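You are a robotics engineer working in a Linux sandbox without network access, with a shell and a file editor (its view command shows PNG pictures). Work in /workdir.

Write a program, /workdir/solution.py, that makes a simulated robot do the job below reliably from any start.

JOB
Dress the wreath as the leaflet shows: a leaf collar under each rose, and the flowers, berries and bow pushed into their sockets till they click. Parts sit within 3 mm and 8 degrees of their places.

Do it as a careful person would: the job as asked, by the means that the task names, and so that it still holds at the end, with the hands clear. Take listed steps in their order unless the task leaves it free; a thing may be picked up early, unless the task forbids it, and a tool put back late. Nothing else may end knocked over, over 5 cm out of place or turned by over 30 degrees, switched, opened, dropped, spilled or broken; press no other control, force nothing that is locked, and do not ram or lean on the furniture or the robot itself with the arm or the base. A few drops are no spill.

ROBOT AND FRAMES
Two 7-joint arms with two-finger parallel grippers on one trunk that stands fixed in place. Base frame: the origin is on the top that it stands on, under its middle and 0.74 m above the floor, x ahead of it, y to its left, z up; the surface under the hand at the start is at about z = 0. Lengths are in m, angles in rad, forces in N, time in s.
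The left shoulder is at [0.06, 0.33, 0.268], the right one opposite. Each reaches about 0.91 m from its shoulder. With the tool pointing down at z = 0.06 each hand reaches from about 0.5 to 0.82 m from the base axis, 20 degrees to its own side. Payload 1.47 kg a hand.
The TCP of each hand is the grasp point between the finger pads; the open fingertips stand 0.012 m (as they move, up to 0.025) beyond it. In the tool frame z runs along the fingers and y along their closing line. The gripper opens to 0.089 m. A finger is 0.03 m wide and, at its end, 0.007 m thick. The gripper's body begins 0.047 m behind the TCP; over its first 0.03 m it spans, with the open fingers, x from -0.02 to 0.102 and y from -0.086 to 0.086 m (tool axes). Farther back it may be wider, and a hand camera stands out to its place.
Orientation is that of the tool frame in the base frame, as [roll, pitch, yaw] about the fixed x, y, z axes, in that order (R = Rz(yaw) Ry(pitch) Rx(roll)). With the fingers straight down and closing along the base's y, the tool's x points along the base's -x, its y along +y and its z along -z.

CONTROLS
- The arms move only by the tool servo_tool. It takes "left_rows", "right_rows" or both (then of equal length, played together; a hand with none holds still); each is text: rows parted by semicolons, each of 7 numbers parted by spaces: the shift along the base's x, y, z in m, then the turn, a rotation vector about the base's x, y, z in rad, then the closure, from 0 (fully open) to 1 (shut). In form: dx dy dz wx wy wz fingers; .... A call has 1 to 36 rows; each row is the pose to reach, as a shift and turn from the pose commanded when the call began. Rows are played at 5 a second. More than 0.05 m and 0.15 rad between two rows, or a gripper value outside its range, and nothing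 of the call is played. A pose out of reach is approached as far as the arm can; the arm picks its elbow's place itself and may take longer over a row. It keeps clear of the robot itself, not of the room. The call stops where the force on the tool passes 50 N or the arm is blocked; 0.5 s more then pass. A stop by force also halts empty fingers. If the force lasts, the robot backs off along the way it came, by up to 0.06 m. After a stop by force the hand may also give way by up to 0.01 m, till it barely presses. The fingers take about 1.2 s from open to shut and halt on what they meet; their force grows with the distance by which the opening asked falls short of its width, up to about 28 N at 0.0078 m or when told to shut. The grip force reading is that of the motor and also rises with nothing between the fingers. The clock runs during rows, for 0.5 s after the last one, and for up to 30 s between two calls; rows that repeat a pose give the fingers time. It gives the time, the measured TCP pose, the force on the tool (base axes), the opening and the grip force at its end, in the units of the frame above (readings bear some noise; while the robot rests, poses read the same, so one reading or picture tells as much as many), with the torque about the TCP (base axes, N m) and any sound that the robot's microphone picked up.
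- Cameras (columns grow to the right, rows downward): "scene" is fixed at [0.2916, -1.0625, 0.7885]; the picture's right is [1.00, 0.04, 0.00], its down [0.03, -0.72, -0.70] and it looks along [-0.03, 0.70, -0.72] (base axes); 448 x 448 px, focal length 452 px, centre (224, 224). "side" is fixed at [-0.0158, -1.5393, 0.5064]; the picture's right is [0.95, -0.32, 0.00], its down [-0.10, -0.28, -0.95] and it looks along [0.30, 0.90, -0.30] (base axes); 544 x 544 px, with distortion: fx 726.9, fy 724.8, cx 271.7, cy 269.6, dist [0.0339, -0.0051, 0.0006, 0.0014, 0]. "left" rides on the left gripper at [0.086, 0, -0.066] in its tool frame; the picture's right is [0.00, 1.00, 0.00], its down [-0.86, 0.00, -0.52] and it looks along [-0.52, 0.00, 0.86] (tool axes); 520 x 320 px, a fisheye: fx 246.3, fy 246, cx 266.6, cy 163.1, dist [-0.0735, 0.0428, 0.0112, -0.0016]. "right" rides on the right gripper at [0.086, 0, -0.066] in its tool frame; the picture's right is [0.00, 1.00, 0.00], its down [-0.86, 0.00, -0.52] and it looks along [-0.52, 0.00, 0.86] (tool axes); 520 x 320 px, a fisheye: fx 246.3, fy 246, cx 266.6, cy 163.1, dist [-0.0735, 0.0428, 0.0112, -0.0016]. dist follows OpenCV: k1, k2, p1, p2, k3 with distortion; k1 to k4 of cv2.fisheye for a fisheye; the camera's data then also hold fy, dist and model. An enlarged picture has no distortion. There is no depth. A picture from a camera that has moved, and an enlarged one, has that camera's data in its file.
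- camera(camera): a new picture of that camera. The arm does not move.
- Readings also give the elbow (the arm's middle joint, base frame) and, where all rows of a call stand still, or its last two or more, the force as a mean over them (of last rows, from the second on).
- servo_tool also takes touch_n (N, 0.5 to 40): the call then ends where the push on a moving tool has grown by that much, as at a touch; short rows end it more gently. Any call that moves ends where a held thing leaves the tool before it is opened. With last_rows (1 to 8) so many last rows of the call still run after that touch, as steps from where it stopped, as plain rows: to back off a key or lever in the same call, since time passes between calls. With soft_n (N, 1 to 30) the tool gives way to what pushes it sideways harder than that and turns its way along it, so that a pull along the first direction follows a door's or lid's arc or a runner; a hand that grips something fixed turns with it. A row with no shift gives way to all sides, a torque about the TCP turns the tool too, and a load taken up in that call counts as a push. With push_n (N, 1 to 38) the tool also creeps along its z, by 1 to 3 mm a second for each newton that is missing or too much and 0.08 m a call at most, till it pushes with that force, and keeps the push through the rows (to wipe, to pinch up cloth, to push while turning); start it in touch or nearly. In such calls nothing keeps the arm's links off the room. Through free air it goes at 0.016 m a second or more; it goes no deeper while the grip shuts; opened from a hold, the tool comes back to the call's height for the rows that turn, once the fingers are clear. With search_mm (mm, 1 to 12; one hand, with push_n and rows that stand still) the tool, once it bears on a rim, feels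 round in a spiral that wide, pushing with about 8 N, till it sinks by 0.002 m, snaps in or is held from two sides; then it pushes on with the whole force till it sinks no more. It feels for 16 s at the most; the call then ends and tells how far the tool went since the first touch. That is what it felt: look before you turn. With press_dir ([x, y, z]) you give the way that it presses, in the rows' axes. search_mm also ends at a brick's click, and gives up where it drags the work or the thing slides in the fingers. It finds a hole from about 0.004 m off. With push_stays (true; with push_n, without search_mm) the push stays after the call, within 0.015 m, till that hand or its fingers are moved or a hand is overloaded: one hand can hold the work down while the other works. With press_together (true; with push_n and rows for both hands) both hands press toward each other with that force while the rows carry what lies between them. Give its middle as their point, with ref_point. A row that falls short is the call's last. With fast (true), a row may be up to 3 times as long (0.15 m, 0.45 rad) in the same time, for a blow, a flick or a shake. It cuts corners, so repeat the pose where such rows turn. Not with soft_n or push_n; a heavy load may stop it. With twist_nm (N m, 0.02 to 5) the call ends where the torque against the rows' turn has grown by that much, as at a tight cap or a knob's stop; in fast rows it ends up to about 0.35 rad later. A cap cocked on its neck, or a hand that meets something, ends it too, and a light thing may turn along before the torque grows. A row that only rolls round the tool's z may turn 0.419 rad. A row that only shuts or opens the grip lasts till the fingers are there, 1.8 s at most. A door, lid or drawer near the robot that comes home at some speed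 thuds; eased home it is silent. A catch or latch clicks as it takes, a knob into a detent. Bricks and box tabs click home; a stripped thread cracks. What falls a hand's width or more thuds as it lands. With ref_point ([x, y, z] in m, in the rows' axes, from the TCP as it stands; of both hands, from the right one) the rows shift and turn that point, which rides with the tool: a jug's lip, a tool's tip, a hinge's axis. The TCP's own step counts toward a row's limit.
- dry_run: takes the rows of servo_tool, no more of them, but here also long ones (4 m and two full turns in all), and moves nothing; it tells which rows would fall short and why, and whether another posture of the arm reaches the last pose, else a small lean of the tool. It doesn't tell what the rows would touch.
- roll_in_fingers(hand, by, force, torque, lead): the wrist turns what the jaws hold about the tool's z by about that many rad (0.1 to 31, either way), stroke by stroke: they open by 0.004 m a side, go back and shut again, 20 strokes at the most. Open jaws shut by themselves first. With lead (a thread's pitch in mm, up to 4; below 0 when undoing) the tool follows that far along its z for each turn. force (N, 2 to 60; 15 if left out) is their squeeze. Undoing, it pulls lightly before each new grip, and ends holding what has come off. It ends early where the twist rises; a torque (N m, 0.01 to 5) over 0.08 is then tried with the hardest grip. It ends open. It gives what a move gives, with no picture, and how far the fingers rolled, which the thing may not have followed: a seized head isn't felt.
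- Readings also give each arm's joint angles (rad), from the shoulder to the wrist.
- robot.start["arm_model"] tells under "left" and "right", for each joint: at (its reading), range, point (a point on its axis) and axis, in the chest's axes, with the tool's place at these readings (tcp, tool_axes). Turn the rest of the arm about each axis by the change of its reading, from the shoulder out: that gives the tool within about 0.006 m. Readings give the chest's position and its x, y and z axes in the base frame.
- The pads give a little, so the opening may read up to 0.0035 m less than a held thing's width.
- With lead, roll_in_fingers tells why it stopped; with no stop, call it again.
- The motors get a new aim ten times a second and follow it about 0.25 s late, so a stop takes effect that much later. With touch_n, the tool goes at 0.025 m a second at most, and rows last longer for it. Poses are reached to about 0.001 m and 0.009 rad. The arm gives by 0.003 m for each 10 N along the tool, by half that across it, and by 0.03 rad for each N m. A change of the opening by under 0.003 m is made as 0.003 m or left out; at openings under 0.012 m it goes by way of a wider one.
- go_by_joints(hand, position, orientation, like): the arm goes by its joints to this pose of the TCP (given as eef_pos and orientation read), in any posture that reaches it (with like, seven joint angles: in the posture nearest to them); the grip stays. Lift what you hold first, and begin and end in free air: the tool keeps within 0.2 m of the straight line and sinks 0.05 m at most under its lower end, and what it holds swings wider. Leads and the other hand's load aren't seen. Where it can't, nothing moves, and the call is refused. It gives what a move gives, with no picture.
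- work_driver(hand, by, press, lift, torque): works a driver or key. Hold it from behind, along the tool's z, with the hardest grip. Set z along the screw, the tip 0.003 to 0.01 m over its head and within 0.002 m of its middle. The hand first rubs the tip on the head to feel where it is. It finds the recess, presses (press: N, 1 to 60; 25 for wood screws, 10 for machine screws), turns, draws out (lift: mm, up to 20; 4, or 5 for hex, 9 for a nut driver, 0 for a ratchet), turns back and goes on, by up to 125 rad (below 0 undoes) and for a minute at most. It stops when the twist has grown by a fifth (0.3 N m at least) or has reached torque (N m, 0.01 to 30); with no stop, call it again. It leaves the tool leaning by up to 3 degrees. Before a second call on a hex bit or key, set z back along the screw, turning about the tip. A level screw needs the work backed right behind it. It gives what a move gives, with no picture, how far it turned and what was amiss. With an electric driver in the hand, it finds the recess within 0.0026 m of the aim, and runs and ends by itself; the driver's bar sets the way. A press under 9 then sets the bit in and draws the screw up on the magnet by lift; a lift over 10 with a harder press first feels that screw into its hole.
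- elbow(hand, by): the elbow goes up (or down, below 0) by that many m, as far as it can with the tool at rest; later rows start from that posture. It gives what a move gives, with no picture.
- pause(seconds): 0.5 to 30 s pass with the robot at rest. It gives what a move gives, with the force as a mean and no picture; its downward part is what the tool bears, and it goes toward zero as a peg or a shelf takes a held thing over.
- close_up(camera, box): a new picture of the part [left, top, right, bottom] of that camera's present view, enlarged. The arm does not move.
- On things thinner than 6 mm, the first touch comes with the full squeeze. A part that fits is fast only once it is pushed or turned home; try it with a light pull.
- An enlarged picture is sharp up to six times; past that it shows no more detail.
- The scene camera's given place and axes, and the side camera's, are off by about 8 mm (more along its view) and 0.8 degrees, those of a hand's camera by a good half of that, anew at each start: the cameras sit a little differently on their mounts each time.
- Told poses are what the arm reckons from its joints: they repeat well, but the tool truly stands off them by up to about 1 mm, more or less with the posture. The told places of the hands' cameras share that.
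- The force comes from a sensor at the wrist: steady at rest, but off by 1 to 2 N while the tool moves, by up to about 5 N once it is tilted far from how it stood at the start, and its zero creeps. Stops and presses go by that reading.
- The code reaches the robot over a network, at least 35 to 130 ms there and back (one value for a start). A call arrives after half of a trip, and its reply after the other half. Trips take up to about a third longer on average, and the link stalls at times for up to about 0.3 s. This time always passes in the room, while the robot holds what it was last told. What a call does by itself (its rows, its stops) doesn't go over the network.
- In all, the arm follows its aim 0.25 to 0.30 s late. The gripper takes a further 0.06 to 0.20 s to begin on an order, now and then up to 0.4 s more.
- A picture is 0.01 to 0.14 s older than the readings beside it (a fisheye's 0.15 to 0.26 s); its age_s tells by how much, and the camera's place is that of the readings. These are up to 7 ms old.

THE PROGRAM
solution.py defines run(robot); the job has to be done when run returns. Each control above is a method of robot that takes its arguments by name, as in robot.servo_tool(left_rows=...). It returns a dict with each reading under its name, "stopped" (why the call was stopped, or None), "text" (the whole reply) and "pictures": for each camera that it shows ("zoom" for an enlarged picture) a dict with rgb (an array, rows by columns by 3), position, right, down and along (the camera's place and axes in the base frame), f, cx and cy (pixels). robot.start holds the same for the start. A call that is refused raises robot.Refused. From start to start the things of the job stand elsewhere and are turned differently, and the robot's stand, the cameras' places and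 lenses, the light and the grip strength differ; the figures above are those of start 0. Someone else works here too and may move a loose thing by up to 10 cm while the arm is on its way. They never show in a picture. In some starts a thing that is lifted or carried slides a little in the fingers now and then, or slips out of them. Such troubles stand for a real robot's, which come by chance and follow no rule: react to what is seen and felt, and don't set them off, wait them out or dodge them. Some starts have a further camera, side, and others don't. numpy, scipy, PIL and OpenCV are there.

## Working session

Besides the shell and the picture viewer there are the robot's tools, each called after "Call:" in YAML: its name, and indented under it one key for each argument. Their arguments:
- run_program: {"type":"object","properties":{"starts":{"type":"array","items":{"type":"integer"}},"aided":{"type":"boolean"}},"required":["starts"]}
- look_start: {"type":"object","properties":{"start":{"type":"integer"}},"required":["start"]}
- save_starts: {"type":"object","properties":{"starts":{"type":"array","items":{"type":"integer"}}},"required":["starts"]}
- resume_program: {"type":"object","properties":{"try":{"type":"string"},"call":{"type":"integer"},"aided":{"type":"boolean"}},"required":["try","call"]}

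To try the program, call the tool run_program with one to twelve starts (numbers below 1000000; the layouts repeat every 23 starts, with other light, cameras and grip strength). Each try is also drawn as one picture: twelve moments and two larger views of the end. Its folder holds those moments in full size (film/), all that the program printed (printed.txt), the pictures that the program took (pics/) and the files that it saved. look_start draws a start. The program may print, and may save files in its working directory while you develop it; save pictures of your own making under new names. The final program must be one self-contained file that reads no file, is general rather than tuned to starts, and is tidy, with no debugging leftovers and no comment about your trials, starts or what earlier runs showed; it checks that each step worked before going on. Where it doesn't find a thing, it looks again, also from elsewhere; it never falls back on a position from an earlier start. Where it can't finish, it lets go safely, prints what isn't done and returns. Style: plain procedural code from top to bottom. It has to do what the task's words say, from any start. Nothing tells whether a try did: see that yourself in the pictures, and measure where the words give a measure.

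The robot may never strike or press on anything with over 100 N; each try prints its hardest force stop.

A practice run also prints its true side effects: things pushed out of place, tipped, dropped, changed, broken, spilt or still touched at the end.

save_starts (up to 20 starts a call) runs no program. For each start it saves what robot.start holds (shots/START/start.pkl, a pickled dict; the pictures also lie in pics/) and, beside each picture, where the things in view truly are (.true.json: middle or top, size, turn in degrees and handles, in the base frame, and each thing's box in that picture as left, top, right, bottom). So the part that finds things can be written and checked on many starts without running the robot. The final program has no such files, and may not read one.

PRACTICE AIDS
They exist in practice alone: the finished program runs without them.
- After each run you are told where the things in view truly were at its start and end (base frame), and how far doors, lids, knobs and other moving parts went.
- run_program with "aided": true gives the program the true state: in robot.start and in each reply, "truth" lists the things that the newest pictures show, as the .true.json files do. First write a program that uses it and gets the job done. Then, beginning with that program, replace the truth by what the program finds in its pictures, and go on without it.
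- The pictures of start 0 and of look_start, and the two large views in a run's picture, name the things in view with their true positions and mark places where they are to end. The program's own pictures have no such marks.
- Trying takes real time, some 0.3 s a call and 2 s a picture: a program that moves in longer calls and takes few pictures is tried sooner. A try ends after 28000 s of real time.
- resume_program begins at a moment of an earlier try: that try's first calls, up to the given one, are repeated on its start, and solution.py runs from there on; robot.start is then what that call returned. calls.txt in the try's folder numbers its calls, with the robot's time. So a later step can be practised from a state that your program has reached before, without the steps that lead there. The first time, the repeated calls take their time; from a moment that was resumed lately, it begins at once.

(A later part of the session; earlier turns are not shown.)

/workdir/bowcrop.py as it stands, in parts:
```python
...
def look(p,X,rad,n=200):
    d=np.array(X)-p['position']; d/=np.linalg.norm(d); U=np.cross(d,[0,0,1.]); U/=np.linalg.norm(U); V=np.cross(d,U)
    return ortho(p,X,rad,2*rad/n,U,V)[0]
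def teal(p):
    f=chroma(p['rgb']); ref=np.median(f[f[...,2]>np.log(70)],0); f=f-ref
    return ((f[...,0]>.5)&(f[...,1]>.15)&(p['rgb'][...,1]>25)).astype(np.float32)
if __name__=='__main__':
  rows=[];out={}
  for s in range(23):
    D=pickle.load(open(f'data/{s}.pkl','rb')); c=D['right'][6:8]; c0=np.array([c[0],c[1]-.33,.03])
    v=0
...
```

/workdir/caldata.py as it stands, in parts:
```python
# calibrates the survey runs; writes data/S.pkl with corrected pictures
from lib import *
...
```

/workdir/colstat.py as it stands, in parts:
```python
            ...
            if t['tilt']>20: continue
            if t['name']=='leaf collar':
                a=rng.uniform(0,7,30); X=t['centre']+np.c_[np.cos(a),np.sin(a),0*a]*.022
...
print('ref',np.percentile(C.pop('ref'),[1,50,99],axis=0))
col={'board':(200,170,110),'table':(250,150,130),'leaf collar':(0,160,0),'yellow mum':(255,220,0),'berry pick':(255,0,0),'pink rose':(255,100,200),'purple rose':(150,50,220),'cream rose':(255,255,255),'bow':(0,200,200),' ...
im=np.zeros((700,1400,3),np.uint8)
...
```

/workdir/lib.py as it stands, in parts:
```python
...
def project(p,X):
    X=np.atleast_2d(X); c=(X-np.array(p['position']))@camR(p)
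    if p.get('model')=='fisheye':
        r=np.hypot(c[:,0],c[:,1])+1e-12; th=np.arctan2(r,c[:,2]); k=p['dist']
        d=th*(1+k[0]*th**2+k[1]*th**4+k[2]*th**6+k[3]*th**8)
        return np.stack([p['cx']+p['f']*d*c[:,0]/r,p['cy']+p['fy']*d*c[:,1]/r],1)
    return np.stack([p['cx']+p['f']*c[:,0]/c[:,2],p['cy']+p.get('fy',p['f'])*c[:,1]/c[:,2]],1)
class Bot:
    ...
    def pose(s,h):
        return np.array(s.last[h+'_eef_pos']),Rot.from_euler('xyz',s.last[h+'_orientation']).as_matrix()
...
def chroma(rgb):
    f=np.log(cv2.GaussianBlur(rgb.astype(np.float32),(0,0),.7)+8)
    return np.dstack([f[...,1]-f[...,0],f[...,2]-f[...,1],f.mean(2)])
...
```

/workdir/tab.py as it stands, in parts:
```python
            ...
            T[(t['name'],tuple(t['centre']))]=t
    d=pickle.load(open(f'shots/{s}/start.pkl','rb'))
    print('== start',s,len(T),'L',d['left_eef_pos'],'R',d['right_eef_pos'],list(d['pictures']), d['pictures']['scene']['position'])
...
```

View /workdir/v/m.png

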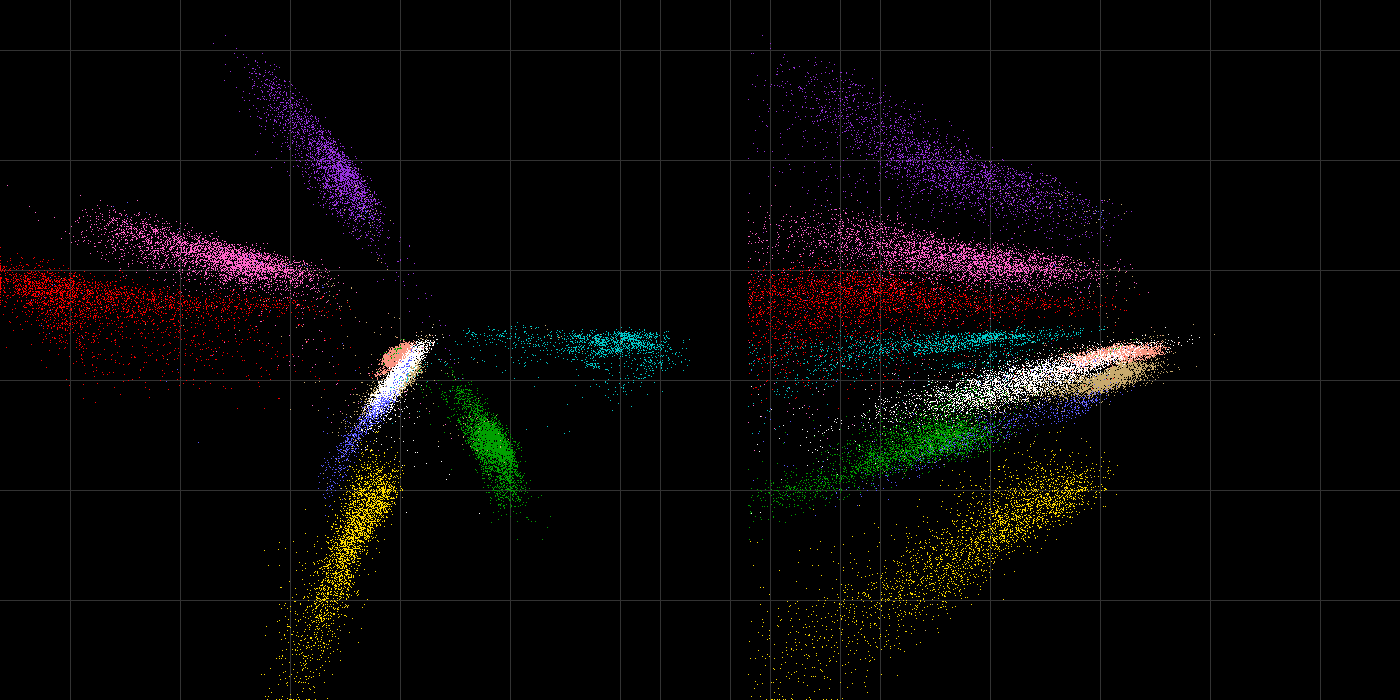

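```bash
cd /workdir && sed -i 's/(f\[...,1\]>.15)/(f[...,1]>-.15)/' bowcrop.py && python3 bowcrop.py
```

```text
{0: [0.17, -0.56], 1: [0.2, -0.41], 2: [0.17, -0.61], 3: [0.18, -0.54], 4: [0.15, -0.56], 5: [0.24, -0.48], 6: [0.17, -0.53], 7: [0.3, -0.66], 8: [0.21, -0.6], 9: [0.16, -0.54], 10: [0.14, -0.53], 11: [0.19, -0.5], 12: [0.2, -0.58], 13: [0.16, -0.52], 14: [0.21, -0.55], 15: [0.15, -0.58], 16: [0.18, -0.5], 17: [0.2, -0.63], 18: [0.15, -0.57], 19: [0.15, -0.61], 20: [0.21, -0.55], 21: [0.15, -0.61], 22: [0.2, -0.55]}
```

View /workdir/v/m.png

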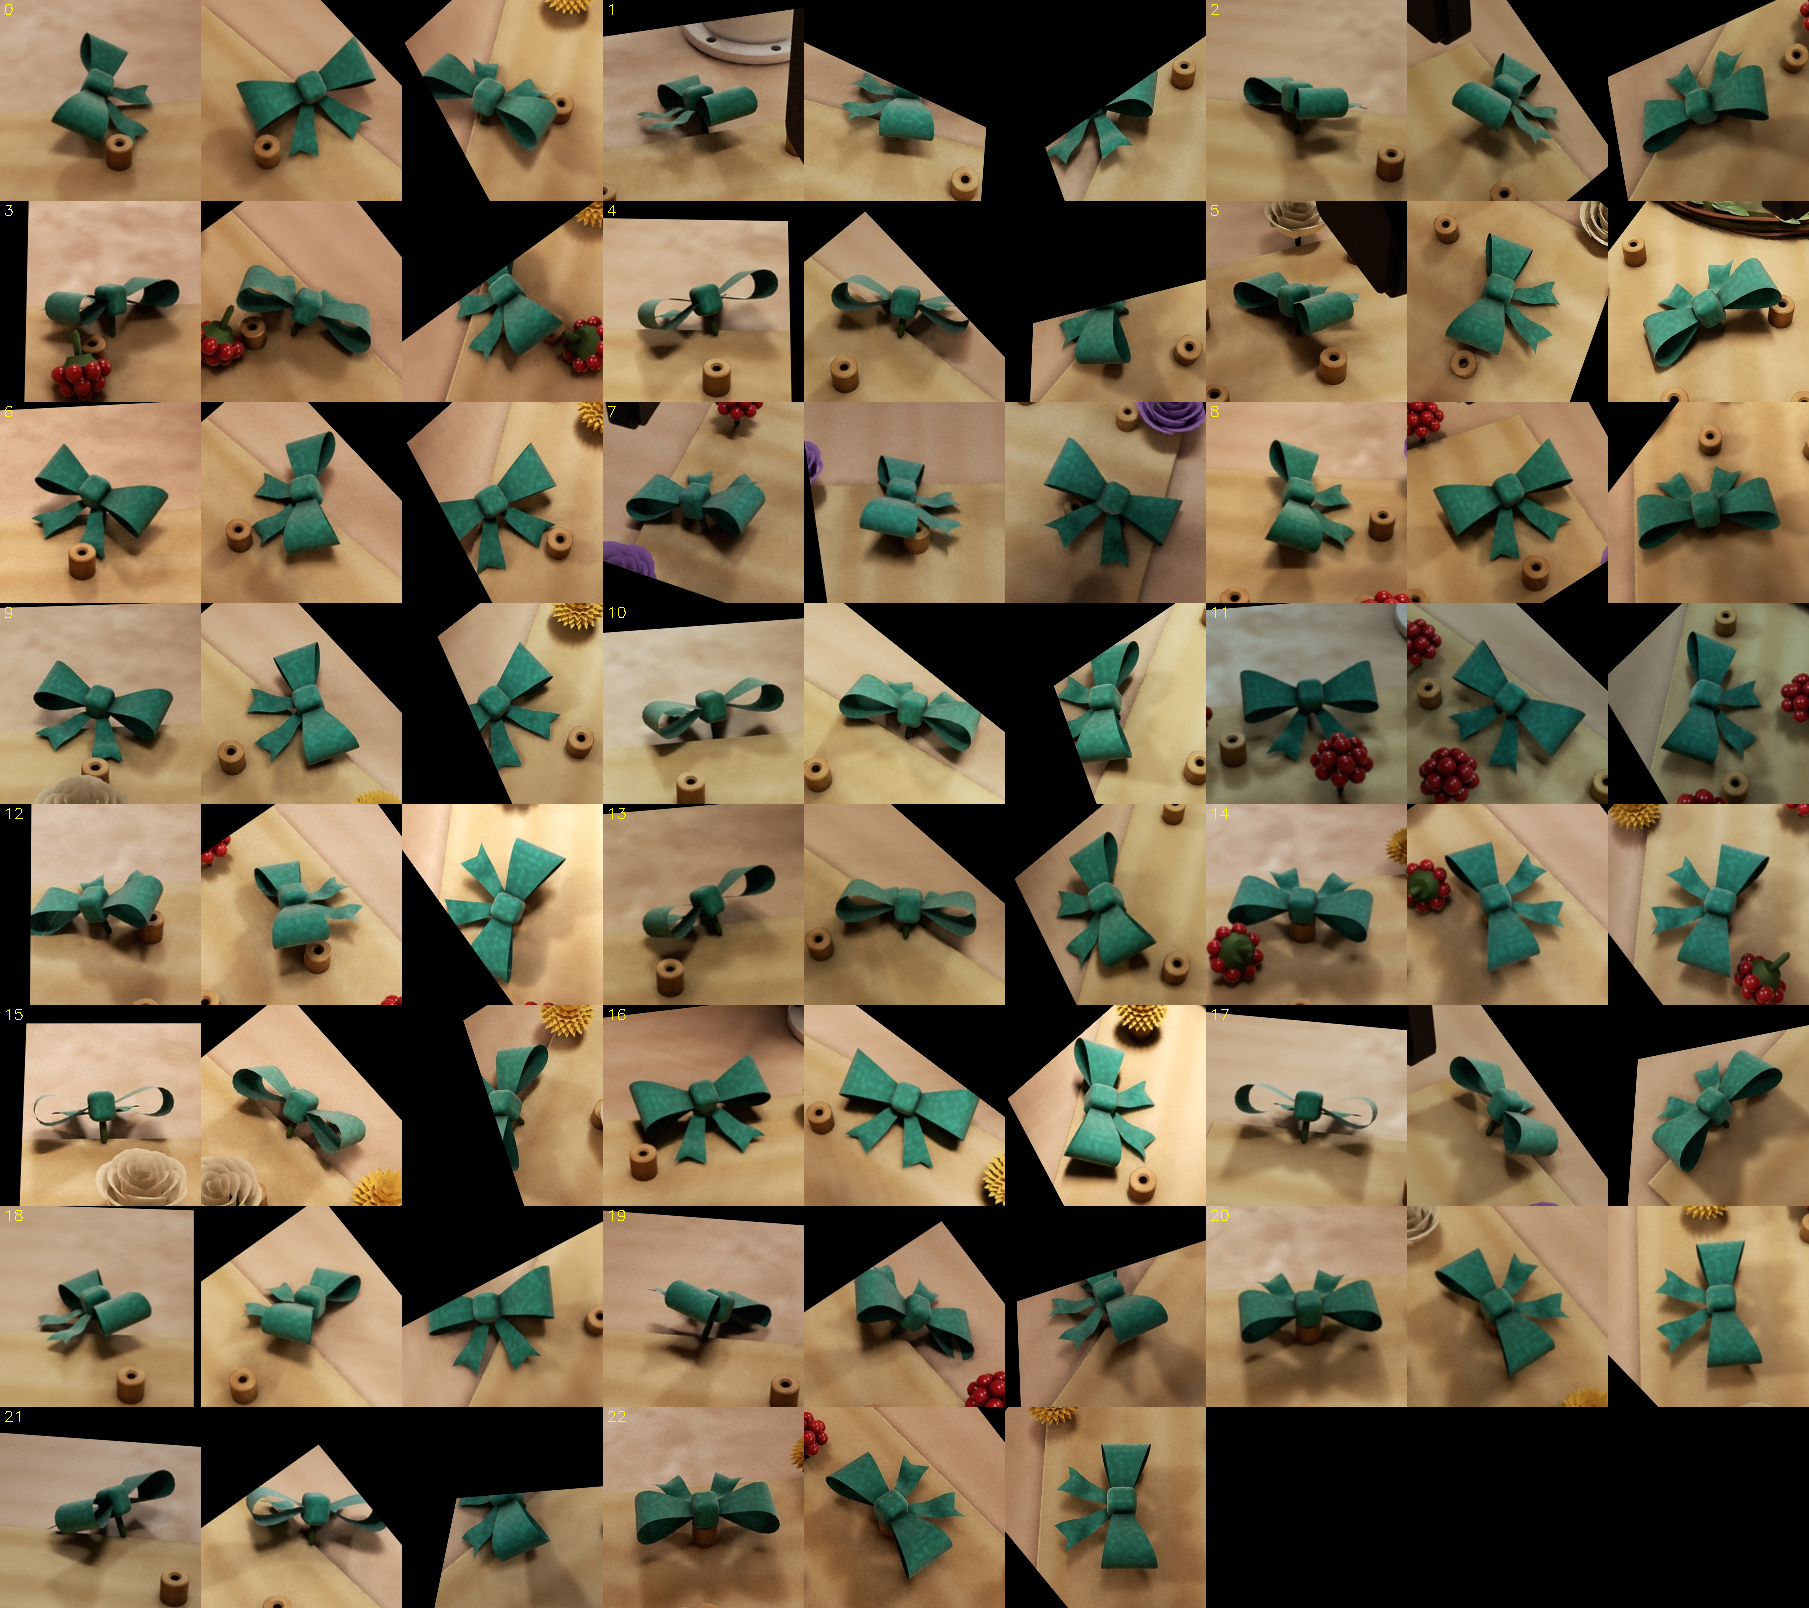

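```bash
cd /workdir && python3 - <<'E'
from bowcrop import *
rows=[]
for s in (0,5,9):
    D=pickle.load(open(f'data/{s}.pkl','rb')); ims=[]
    for t in [t for t in D['truth'] if t['name']=='leaf collar'][:6:2]:
        for T in (D['tiles'][12:14],D['tiles'][14:16]):
            cand=[look(p,t['centre'],.045,300) for p in T]; o=min(cand,key=lambda o:(o.sum(2)==0).mean()); 
            o=(255*(o/255.)**.7).astype(np.uint8); cv2.putText(o,f"{t['yaw']} {t['tilt']}",(3,14),0,.5,(255,255,0),1); ims.append(o)
    rows.append(np.hstack(ims))
cv2.imwrite('v/m.png',np.vstack(rows)[...,::-1])
E
```

```text
(no output)
```

View /workdir/v/m.png

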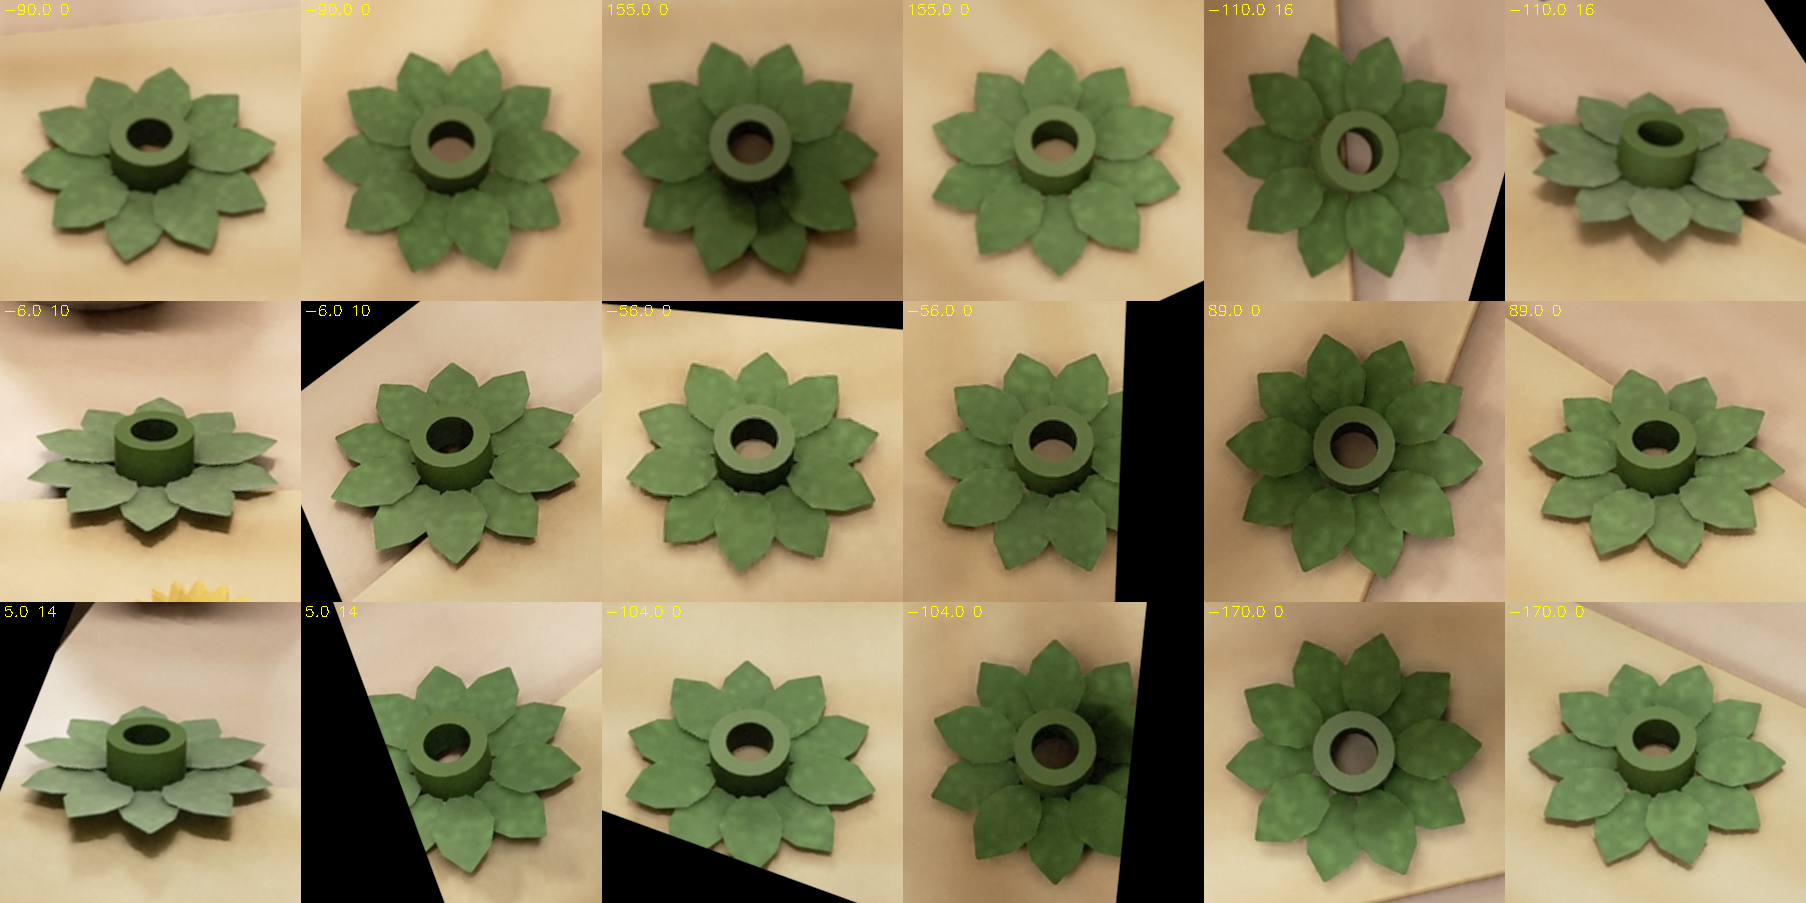

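```bash
cd /workdir && python3 - <<'E'
from bowcrop import *
ims=[]
for s in range(24):
    if s==23: ims.append(ims[0]*0); break
    d=pickle.load(open(f'shots/{s}/start.pkl','rb')); p=d['pictures']['scene']
    D=pickle.load(open(f'data/{s}.pkl','rb')); c=np.r_[D['right'][6:8],0]
    o=p['rgb'].copy()
    P=project(p,c+np.array([[.21,-.21,0],[.21,.21,0],[.31,.21,.28],[.31,-.21,.28]])).astype(np.int32)
    cv2.polylines(o,[P],True,(0,255,255),1)
    o=np.ascontiguousarray(o[40:340,148:448]); cv2.putText(o,str(s),(3,14),0,.5,(255,255,0),1); ims.append(o)
m=np.vstack([np.hstack(ims[i:i+6]) for i in range(0,24,6)])
cv2.imwrite('v/m.png',m[...,::-1])
E
```

```text
(no output)
```

View /workdir/v/m.png

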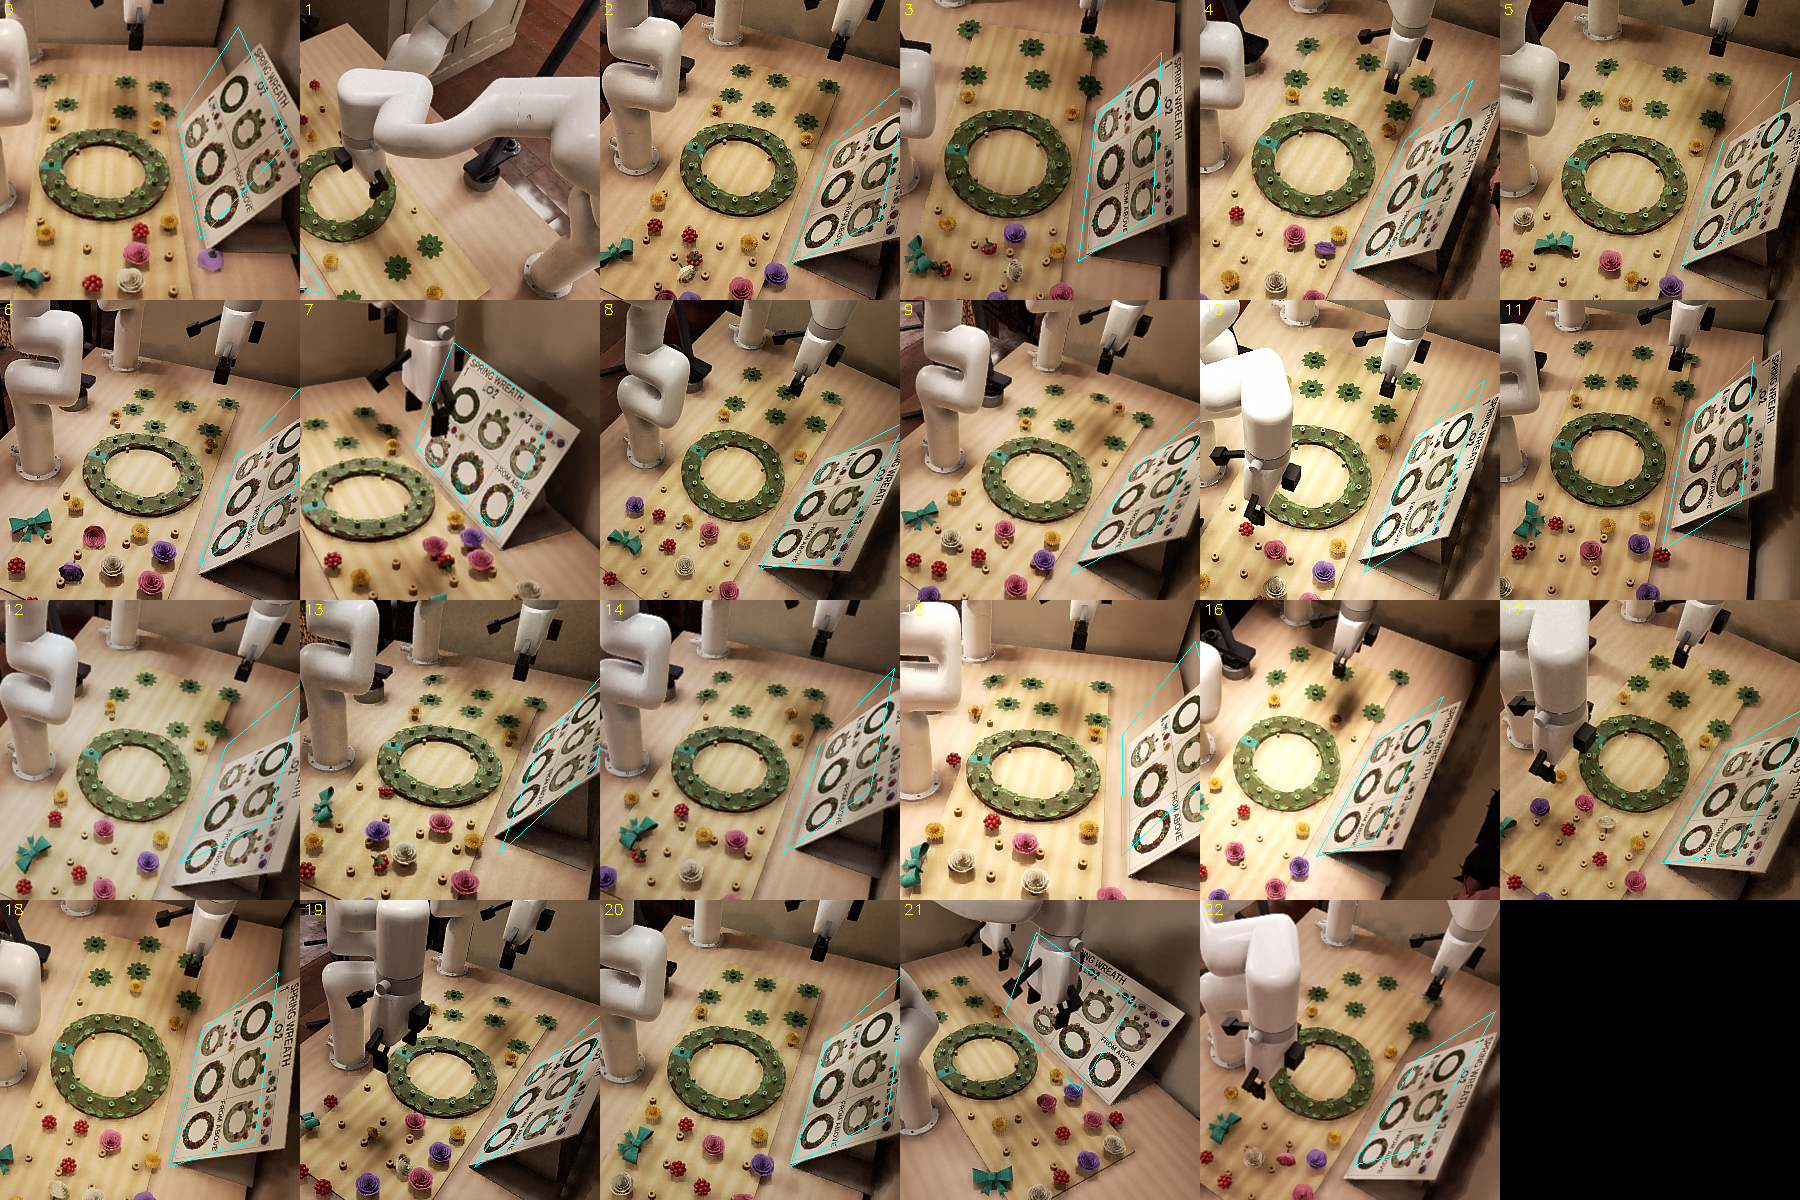

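```bash
cd /workdir && cat > cream.py <<'E'
from bowcrop import *
rng=np.random.default_rng(0)
def woodref(p,c):
    f=chroma(p['rgb']); X=np.c_[rng.uniform(-.17,.17,3000)+c[0],rng.choice([-1,1],3000)*rng.uniform(.17,.45,3000)+c[1],np.full(3000,.009)]
    uv=project(p,X); ok=(uv>2).all(1)&(uv<np.array(f.shape[1::-1])-2).all(1); uv=uv[ok].astype(int); B=f[uv[:,1],uv[:,0]]; B=B[B[:,2]>np.log(60)]
    return np.median(B,0) if len(B)>50 else None
if __name__=='__main__':
  rows=[]
  for s in (0,2,3,7,11,13,17,19,22):
    D=pickle.load(open(f'data/{s}.pkl','rb')); c=D['right'][6:8]; ims=[]
    ref=np.median([r for p in D['tiles'] for r in [woodref(p,c)] if r is not None],0)
    for n,t in enumerate([t for t in D['truth'] if t['name']=='cream rose']):
        k=(s+n)%3; T=D['tiles'][4*k:4*k+4]; cand=[look(p,t['centre'],.05,170) for p in T]; o=min(cand,key=lambda o:(o.sum(2)==0).mean())
        f=chroma(o)-ref; g=lambda a,sc:np.repeat(np.clip(128+a*sc,0,255).astype(np.uint8)[...,None],3,2)
        L=f[...,2]; tex=abs(L-cv2.GaussianBlur(L,(0,0),2))
        ims+=[o,g(f[...,0]-.05*L,1000),g(f[...,1]-.2*L,600),g(cv2.GaussianBlur(tex,(0,0),3)-.03,4000),g(f[...,0]+.5*f[...,1]-.15*L,1000)]
    rows.append(np.hstack(ims))
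  cv2.imwrite('v/m.png',np.vstack(rows)[...,::-1])
E
python3 cream.py
```

```text
(no output)
```

View /workdir/v/m.png

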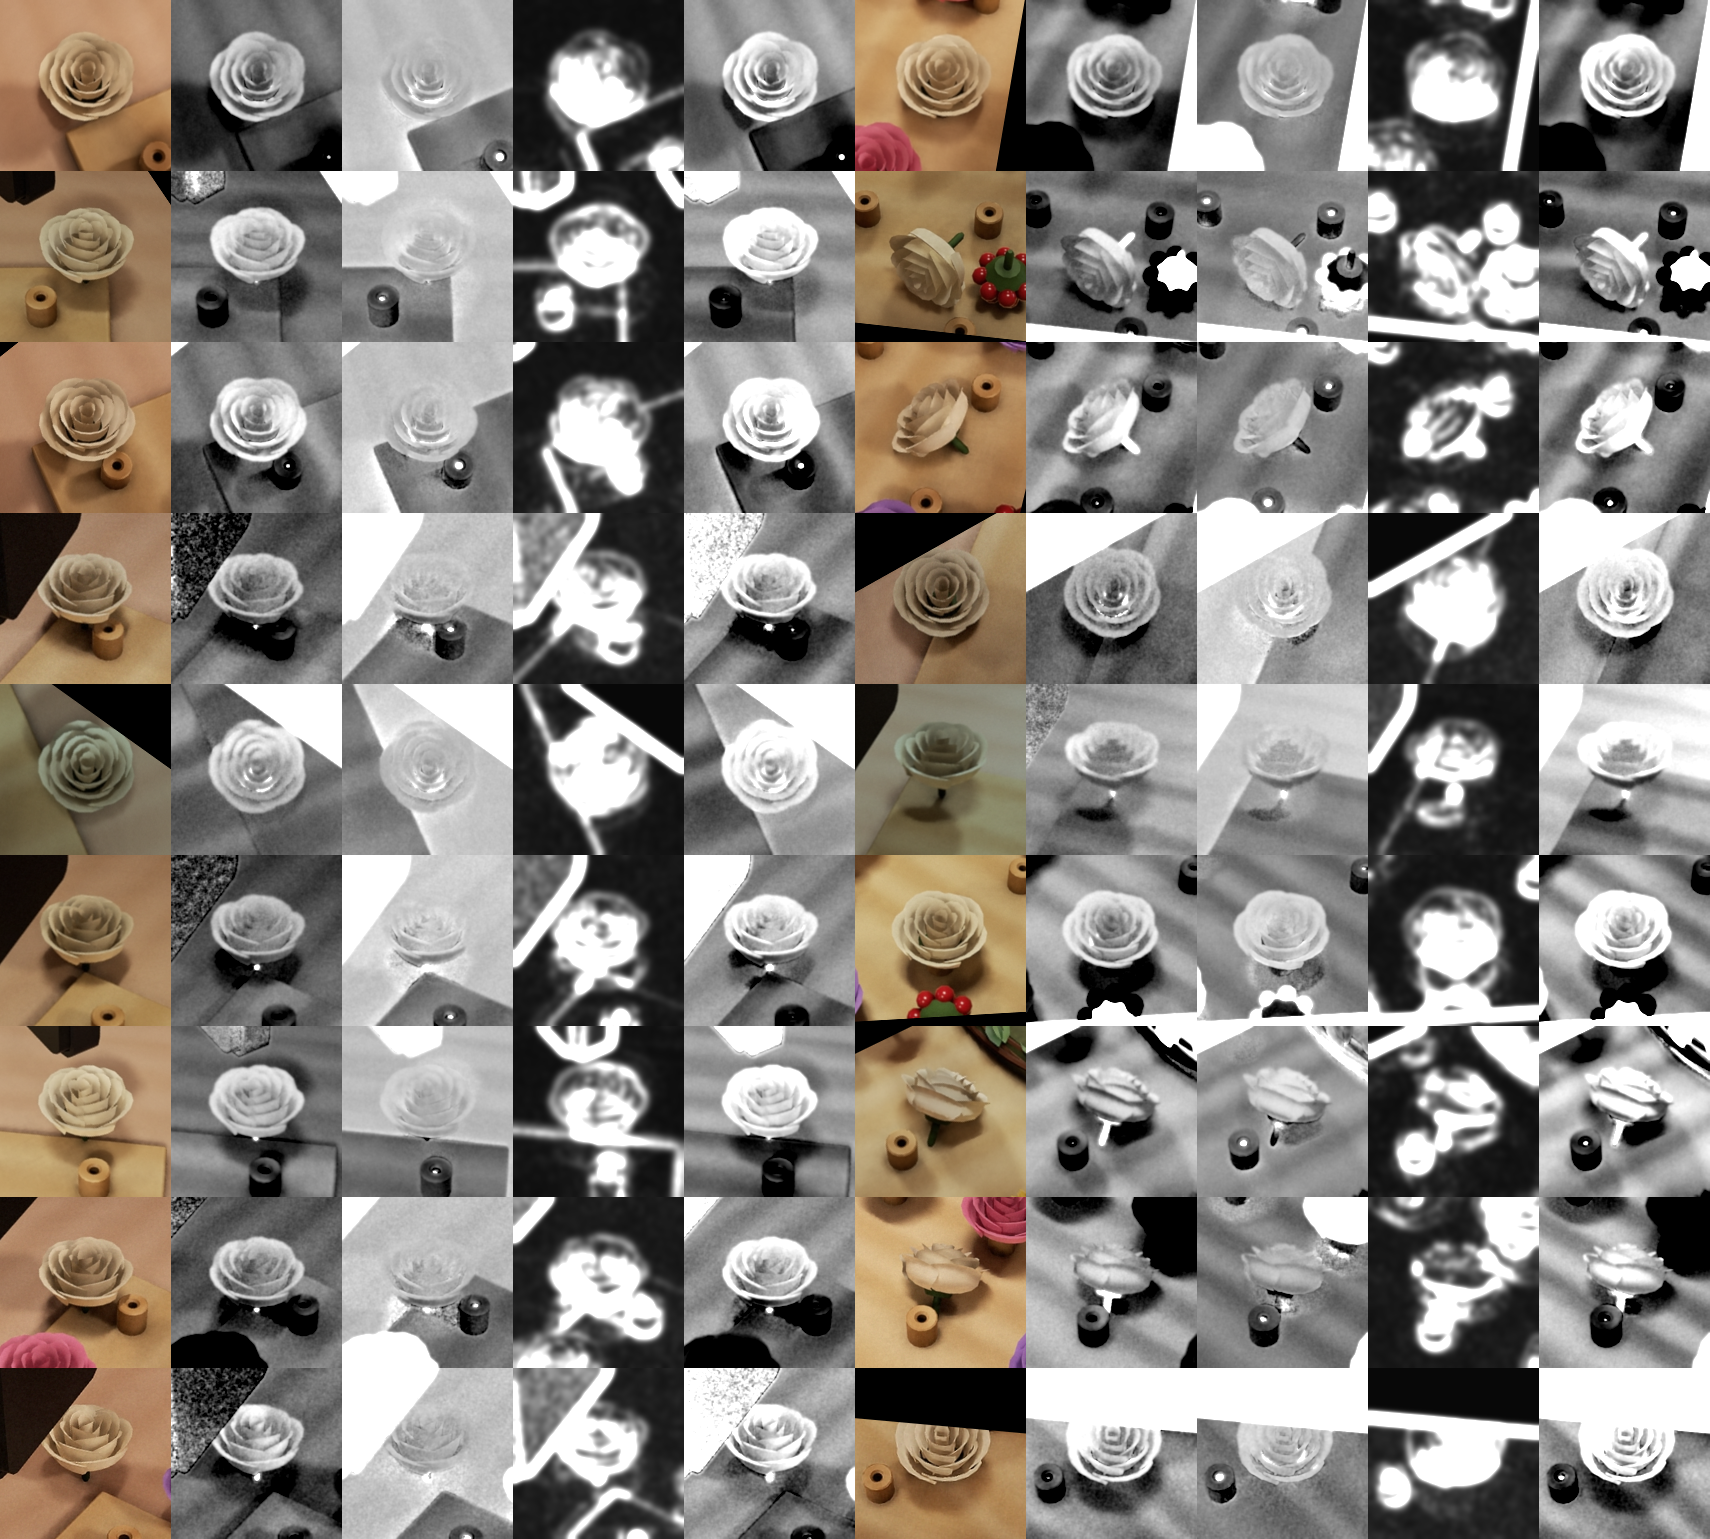

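```bash
cd /workdir
cat > see.py <<'E'
import cv2
import numpy as np
from scipy.spatial.transform import Rotation

UP = np.array([0.0, 0.0, 1.0])
MM = 0.001


def unit(v):
    return np.asarray(v, float) / np.linalg.norm(v)


def turn(v):
    return cv2.Rodrigues(np.asarray(v, float))[0]


def heading(angle):
    return np.array([np.cos(angle), np.sin(angle), 0.0])


def swing(a, b):
    """The shortest rotation that takes direction a to direction b."""
    axis = np.cross(a, b)
    if np.linalg.norm(axis) < 1e-9:
        return np.eye(3) if a @ b > 0 else turn(np.pi * unit(np.cross(a, [0.6, 0.8, 0.1])))
    return turn(unit(axis) * np.arctan2(np.linalg.norm(axis), a @ b))


def lathe(*profile):
    return np.array([r * heading(a) + h * UP for r, h in profile for a in np.arange(20) * np.pi / 10]) * MM


def slab(*corners):
    return np.array([(x, s * y, z) for x, y, z in corners for s in (1, -1)]) * MM


STEM = [("stem", lathe((1.4, 0), (2.5, 2), (2.5, 15)))]
CALYX = [("stem", lathe((7.5, 15), (9.5, 20)))]
ROSE = lathe((15, 20), (21, 24), (23, 30), (24.5, 34), (20, 42), (6, 46.5))
MUM = lathe((17, 20), (20, 23), (20, 31), (14, 37), (5, 40.5))
BERRY = lathe((15.5, 20.5), (18.7, 25.5), (17.5, 29), (13, 38), (4, 44))
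LEAF = slab((12, 4, 2), (22, 9, 2.5), (30, 7, 3), (38, 0, 3.5))
KNOT = slab((-8, 8, 17), (8, 8, 17), (-8, 8, 35), (8, 8, 35))
LOOP = slab((8, 6, 26), (40, 17, 20), (48, 18, 28), (42, 17, 38))
TAIL = slab((8, 4, 22), (48, 9, 18))
SHAPES = {
    "purple": STEM + CALYX + [("head", ROSE)],
    "pink": STEM + CALYX + [("head", ROSE)],
    "cream": STEM + CALYX + [("head", ROSE)],
    "mum": STEM + CALYX + [("head", MUM)],
    "berry": STEM + CALYX + [("head", BERRY)],
    "collar": [("head", lathe((12, 0), (12, 14)))] + [("head", LEAF @ turn(UP * k * np.pi / 5).T) for k in range(10)],
    "bow": STEM + [("head", KNOT)] + [("head", LOOP @ turn(UP * a).T) for a in (1.57, -1.57)]
           + [("head", TAIL @ turn(UP * a).T) for a in (0.45, -0.45)],
}
MIDDLE = {"purple": 0.033, "pink": 0.033, "cream": 0.033, "mum": 0.028, "berry": 0.029, "collar": 0.005, "bow": 0.027}


def project(cam, points):
    c = (np.asarray(points) - cam["position"]) @ cam["axes"]
    if "dist" in cam:
        r = np.hypot(c[..., 0], c[..., 1]) + 1e-12
        angle = np.arctan2(r, c[..., 2])
        scale = angle * np.polyval([*cam["dist"][::-1], 1], angle ** 2) / r
    else:
        scale = 1 / np.maximum(c[..., 2], 1e-6)
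    return c[..., :2] * scale[..., None] * cam["f"] + cam["centre"]


def sample(cam, image, points):
    uv = project(cam, points).astype(np.float32)
    return cv2.remap(image, uv[..., 0], uv[..., 1], cv2.INTER_LINEAR)


def tints(rgb):
    """Green over red, blue over green and brightness, as logarithms and relative to the wood."""
    f = np.log(cv2.GaussianBlur(rgb.astype(np.float32), (0, 0), 0.7) + 8)
    f = np.dstack([f[..., 1] - f[..., 0], f[..., 2] - f[..., 1], f.mean(2)])
    wood = (abs(f[..., 0] + 0.2) < 0.2) & (abs(f[..., 1] + 0.35) < 0.25) & (f[..., 2] > 4.2)
    return f - (np.median(f[wood], 0) if wood.sum() > 500 else np.float32([-0.19, -0.33, 5.0]))


def ramp(x, width):
    return np.clip(0.5 + x / width, 0, 1)


def colours(rgb):
    a, b, light = cv2.split(tints(rgb))
    lit = ramp(light + 1.9, 0.3)
    c = {
        "purple": ramp(b - 0.55, 0.15) * ramp(b + 1.25 * a, 0.2) * ramp(0.1 - a, 0.1),
        "pink": ramp(-a - 0.35, 0.15) * ramp(b - 0.38 + 0.06 * a, 0.06) * ramp(-b - 1.25 * a, 0.2),
        "berry": ramp(-a - 0.65, 0.2) * ramp(0.38 - 0.06 * a - b, 0.06) * ramp(b + 0.25, 0.2),
        "mum": ramp(0.25 * light - b - 0.3, 0.12) * ramp(0.05 - a, 0.1),
        "bow": ramp(a - 0.3, 0.15) * ramp(b + 0.15 * a, 0.1) * lit,
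        "collar": ramp(a - 0.17, 0.1) * ramp(0.1 - 0.3 * a - b, 0.1) * lit,
        "stem": ramp(a - 0.1, 0.1) * ramp(0.35 - b, 0.1) * ramp(-0.5 - light, 0.3) * ramp(0.75 - a, 0.1),
    }
    plain = ramp(light + 1.5, 0.3) * np.clip(1 - sum(c.values()), 0, 1)
    c["cream"] = plain * ramp(a - 0.05 * light - 0.035, 0.04) * ramp(0.2 - a, 0.05) * ramp(b - 0.2 * light + 0.08, 0.05)
    c["wood"] = plain
    return c


def view(cam, kind, point, radius, res):
    """A small pinhole view of the point, with the evidence for a part's head and for its stem."""
    distance = np.linalg.norm(point - cam["position"])
    axes = swing(cam["axes"][:, 2], unit(point - cam["position"])) @ cam["axes"]
    n = int(radius / res)
    grid = np.arange(-n, n + 1) * res
    plane = point + grid[None, :, None] * axes[:, 0] + grid[:, None, None] * axes[:, 1]
    head, stem, wood = (sample(cam, cam["colours"][k], plane) for k in (kind, "stem", "wood"))
    if kind == "cream":
        wood = np.maximum(wood - head, 0)
    if kind in ("bow", "collar"):
        stem = stem * (1 - head)
    return {"position": cam["position"], "axes": axes, "f": distance / res, "centre": np.array([n, n]),
            "head": head - wood - 0.5 * stem, "stem": 3 * (stem - wood - head), "area": res ** 2}


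def agreement(kind, views, point, axes):
    """How much of the part's outline at this pose is filled with its colours, in square metres a view."""
    names, pieces = zip(*SHAPES[kind])
    points = (np.vstack(pieces) - MIDDLE[kind] * UP) @ axes.T + point
    cuts = np.cumsum([len(p) for p in pieces])[:-1]
    total = 0
    for v in views:
        hulls = np.split(np.rint(project(v, points) * 16).astype(np.int32), cuts)
        order = list(zip(names, hulls))
        if (v["position"] - point) @ axes[:, 2] < 0:
            order.reverse()
        labels = np.zeros(v["head"].shape, np.uint8)
        for name, hull in order:
            cv2.fillConvexPoly(labels, cv2.convexHull(hull), 1 if name == "head" else 2, shift=4)
        total += (v["head"][labels == 1].sum() + v["stem"][labels == 2].sum()) * v["area"]
    return total / len(views)


def climb(score, point, axes, step, least, turns=3):
    """Pattern search over a pose."""
    best = score(point, axes)
    while step >= least:
        before = best
        for i in range(3 + turns):
            for sign in (1, -1):
                d = np.eye(6)[i] * sign * step
                trial = point + d[:3], axes @ turn(d[3:] / 0.025)
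                value = score(*trial)
                if value > best:
                    best, (point, axes) = value, trial
                    break
        if best == before:
            step /= 2
    return best, point, axes


def attitudes(kind):
    if kind == "collar":
        return [turn(UP * a) for a in np.arange(3) * np.pi / 15]
    leans = [np.eye(3)] + [turn(heading(a) * t) for t in (0.6, 1.2, 1.8, 2.4) for a in np.arange(10) * np.pi / 5]
    leans.append(turn([np.pi, 0, 0]))
    return [r @ turn(UP * a) for r in leans for a in (np.arange(12) * np.pi / 6 if kind == "bow" else [0])]


def fit(kind, cams, point):
    radius = {"bow": 0.07, "collar": 0.05}.get(kind, 0.045)
    turns = 3 if kind in ("bow", "collar") else 2
    coarse = [view(c, kind, point, radius, MM) for c in cams]
    score = lambda p, r: agreement(kind, coarse, p, r)
    if turns == 2:
        _, point, _ = climb(score, point, np.eye(3), 0.004, 0.002, 0)
    starts = sorted(attitudes(kind), key=lambda r: -score(point, r))[:4]
    _, point, axes = max((climb(score, point, r, 0.004, 0.001, turns) for r in starts), key=lambda f: f[0])
    fine = [view(c, kind, point, radius, 0.5 * MM) for c in cams]
    return climb(lambda p, r: agreement(kind, fine, p, r), point, axes, 0.001, 0.0002, turns)
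E
cat > dv.py <<'E'
# dev helpers
import pickle,numpy as np,cv2,time,sys
np.set_printoptions(precision=4,suppress=True,linewidth=170)
NAME={'leaf collar':'collar','yellow mum':'mum','berry pick':'berry','pink rose':'pink','purple rose':'purple','cream rose':'cream'}
HEIGHT={'collar':.014,'mum':.0405,'berry':.044,'pink':.0465,'purple':.0465,'cream':.0465,'bow':.04}
def conv(S,p):
    c={'position':np.array(p['position']),'axes':np.stack([p['right'],p['down'],p['along']],1),'f':np.array([p['f'],p.get('fy',p['f'])]),'centre':np.array([p['cx'],p['cy']])-.5,'rgb':p['rgb']}
    if p.get('model')=='fisheye': c['dist']=p['dist']
    c['colours']=S.colours(p['rgb']); return c
def best3(S,T,X):
    out=[]
    for k in range(0,len(T),4 if len(T)>4 else 2):
        G=T[k:k+(4 if len(T)>4 else 2)]
        def marg(c):
            uv=S.project(c,X); return min(*uv,*(np.array(c['rgb'].shape[1::-1])-uv))
        c=max(G,key=marg)
        if marg(c)>0: out.append(c)
    return out
def draw(S,kind,cam,p,R,rad=.05,n=150):
    d=S.unit(p-cam['position']); U=S.unit(np.cross(d,[0,0,1.])); V=np.cross(d,U); g=np.arange(-n//2,n//2)*2*rad/n
    o=S.sample(cam,cam['rgb'],p+g[None,:,None]*U+g[:,None,None]*V); o=(255*(o/255.)**.7).astype(np.uint8)
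    v={'position':cam['position'],'axes':np.stack([U,V,d],1),'f':np.linalg.norm(p-cam['position'])/(2*rad/n),'centre':np.array([n//2,n//2])}
    for name,P in S.SHAPES[kind]:
        uv=S.project(v,(P-S.MIDDLE[kind]*S.UP)@R.T+p); cv2.polylines(o,[cv2.convexHull(np.rint(uv*16).astype(np.int32))],True,(255,255,255) if name=='head' else (0,255,255),1,cv2.LINE_AA,4)
    return o
def sheet(rows,cols,out='v/m.png'):
    h=max(r.shape[0] for r in rows); w=max(r.shape[1] for r in rows); n=(len(rows)+cols-1)//cols; M=np.zeros((h*n,w*cols,3),np.uint8)
    for i,r in enumerate(rows): M[i//cols*h:i//cols*h+r.shape[0],i%cols*w:i%cols*w+r.shape[1]]=r
    cv2.imwrite(out,M[...,::-1])
def label(o,t): o=np.ascontiguousarray(o); cv2.putText(o,t,(3,12),0,.42,(255,255,0),1,cv2.LINE_AA); return o
E
cat > t_fit.py <<'E'
from dv import *
import see as S
rng=np.random.default_rng(0); res=[]; bad=[]
for s in map(int,sys.argv[1:]):
    D=pickle.load(open(f'data/{s}.pkl','rb')); T=[conv(S,p) for p in D['tiles']]; c=D['right'][6:8]
    for t in D['truth']:
        k=NAME[t['name']]; X=np.array(t['centre']); C=best3(S,T[:12] if X[1]<c[1] else T[12:],X)
        if len(C)<2: continue
        t0=time.time(); sc,p,R=S.fit(k,C,X+rng.normal(0,.003,3)+[0,0,.006*(k!='collar')]); dt=time.time()-t0
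        e=(p+R[:,2]*(HEIGHT[k]/2-S.MIDDLE[k])-X)*1000; tilt=np.degrees(np.arccos(R[2,2])); res.append((k,*e,tilt-t['tilt'],sc*1e6,dt))
        if np.linalg.norm(e)>2.5 or abs(tilt-t['tilt'])>8: bad.append(label(np.hstack([draw(S,k,q,p,R) for q in C]),f"{s} {k} {e.round(1)} {tilt:.0f}/{t['tilt']} {sc*1e6:.0f}"))
for k in NAME.values():
    a=np.array([r[1:] for r in res if r[0]==k]); print(k,len(a),'med',np.median(a,0).round(2),'p90',np.percentile(abs(a[:,:4]),90,axis=0).round(1),'max',abs(a[:,:4]).max(0).round(1),'minsc',a[:,4].min().round())
print(len(bad))
if bad: sheet(bad[:32],4)
E
time python3 t_fit.py 0 2 3 7 11 13
```

```text
collar 35 med [   0.19   -0.34    0.51    2.21 2425.58    0.08] p90 [0.6 1.4 1.3 3.1] max [1.  1.7 1.5 4. ] minsc 1510.0
mum 8 med [ -0.12  -0.11  -1.39   6.1  919.09   0.1 ] p90 [1.1 1.1 1.9 8.9] max [ 1.2  1.4  2.1 10.1] minsc 624.0
berry 12 med [  0.08   0.04  -0.04   2.08 709.74   0.11] p90 [1.5 1.3 2.  4. ] max [1.8 1.7 2.8 6.8] minsc 644.0
pink 12 med [  -0.41   -0.46    1.36    3.68 1094.57    0.11] p90 [1.4 1.6 2.9 7.9] max [ 1.7  2.7  4.  11. ] minsc 558.0
purple 6 med [  -0.53   -0.33    1.94    4.41 1628.05    0.1 ] p90 [1.6 1.3 2.3 6.2] max [2.  1.8 2.5 7.2] minsc 1575.0
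cream 12 med [ -0.37   0.18   2.77   7.76 573.54   0.11] p90 [ 2.6  1.6  7.1 14.3] max [ 2.9  1.8  8.4 20.3] minsc -27.0
18
real	0m13.262s
user	0m12.863s
sys	0m0.528s
```

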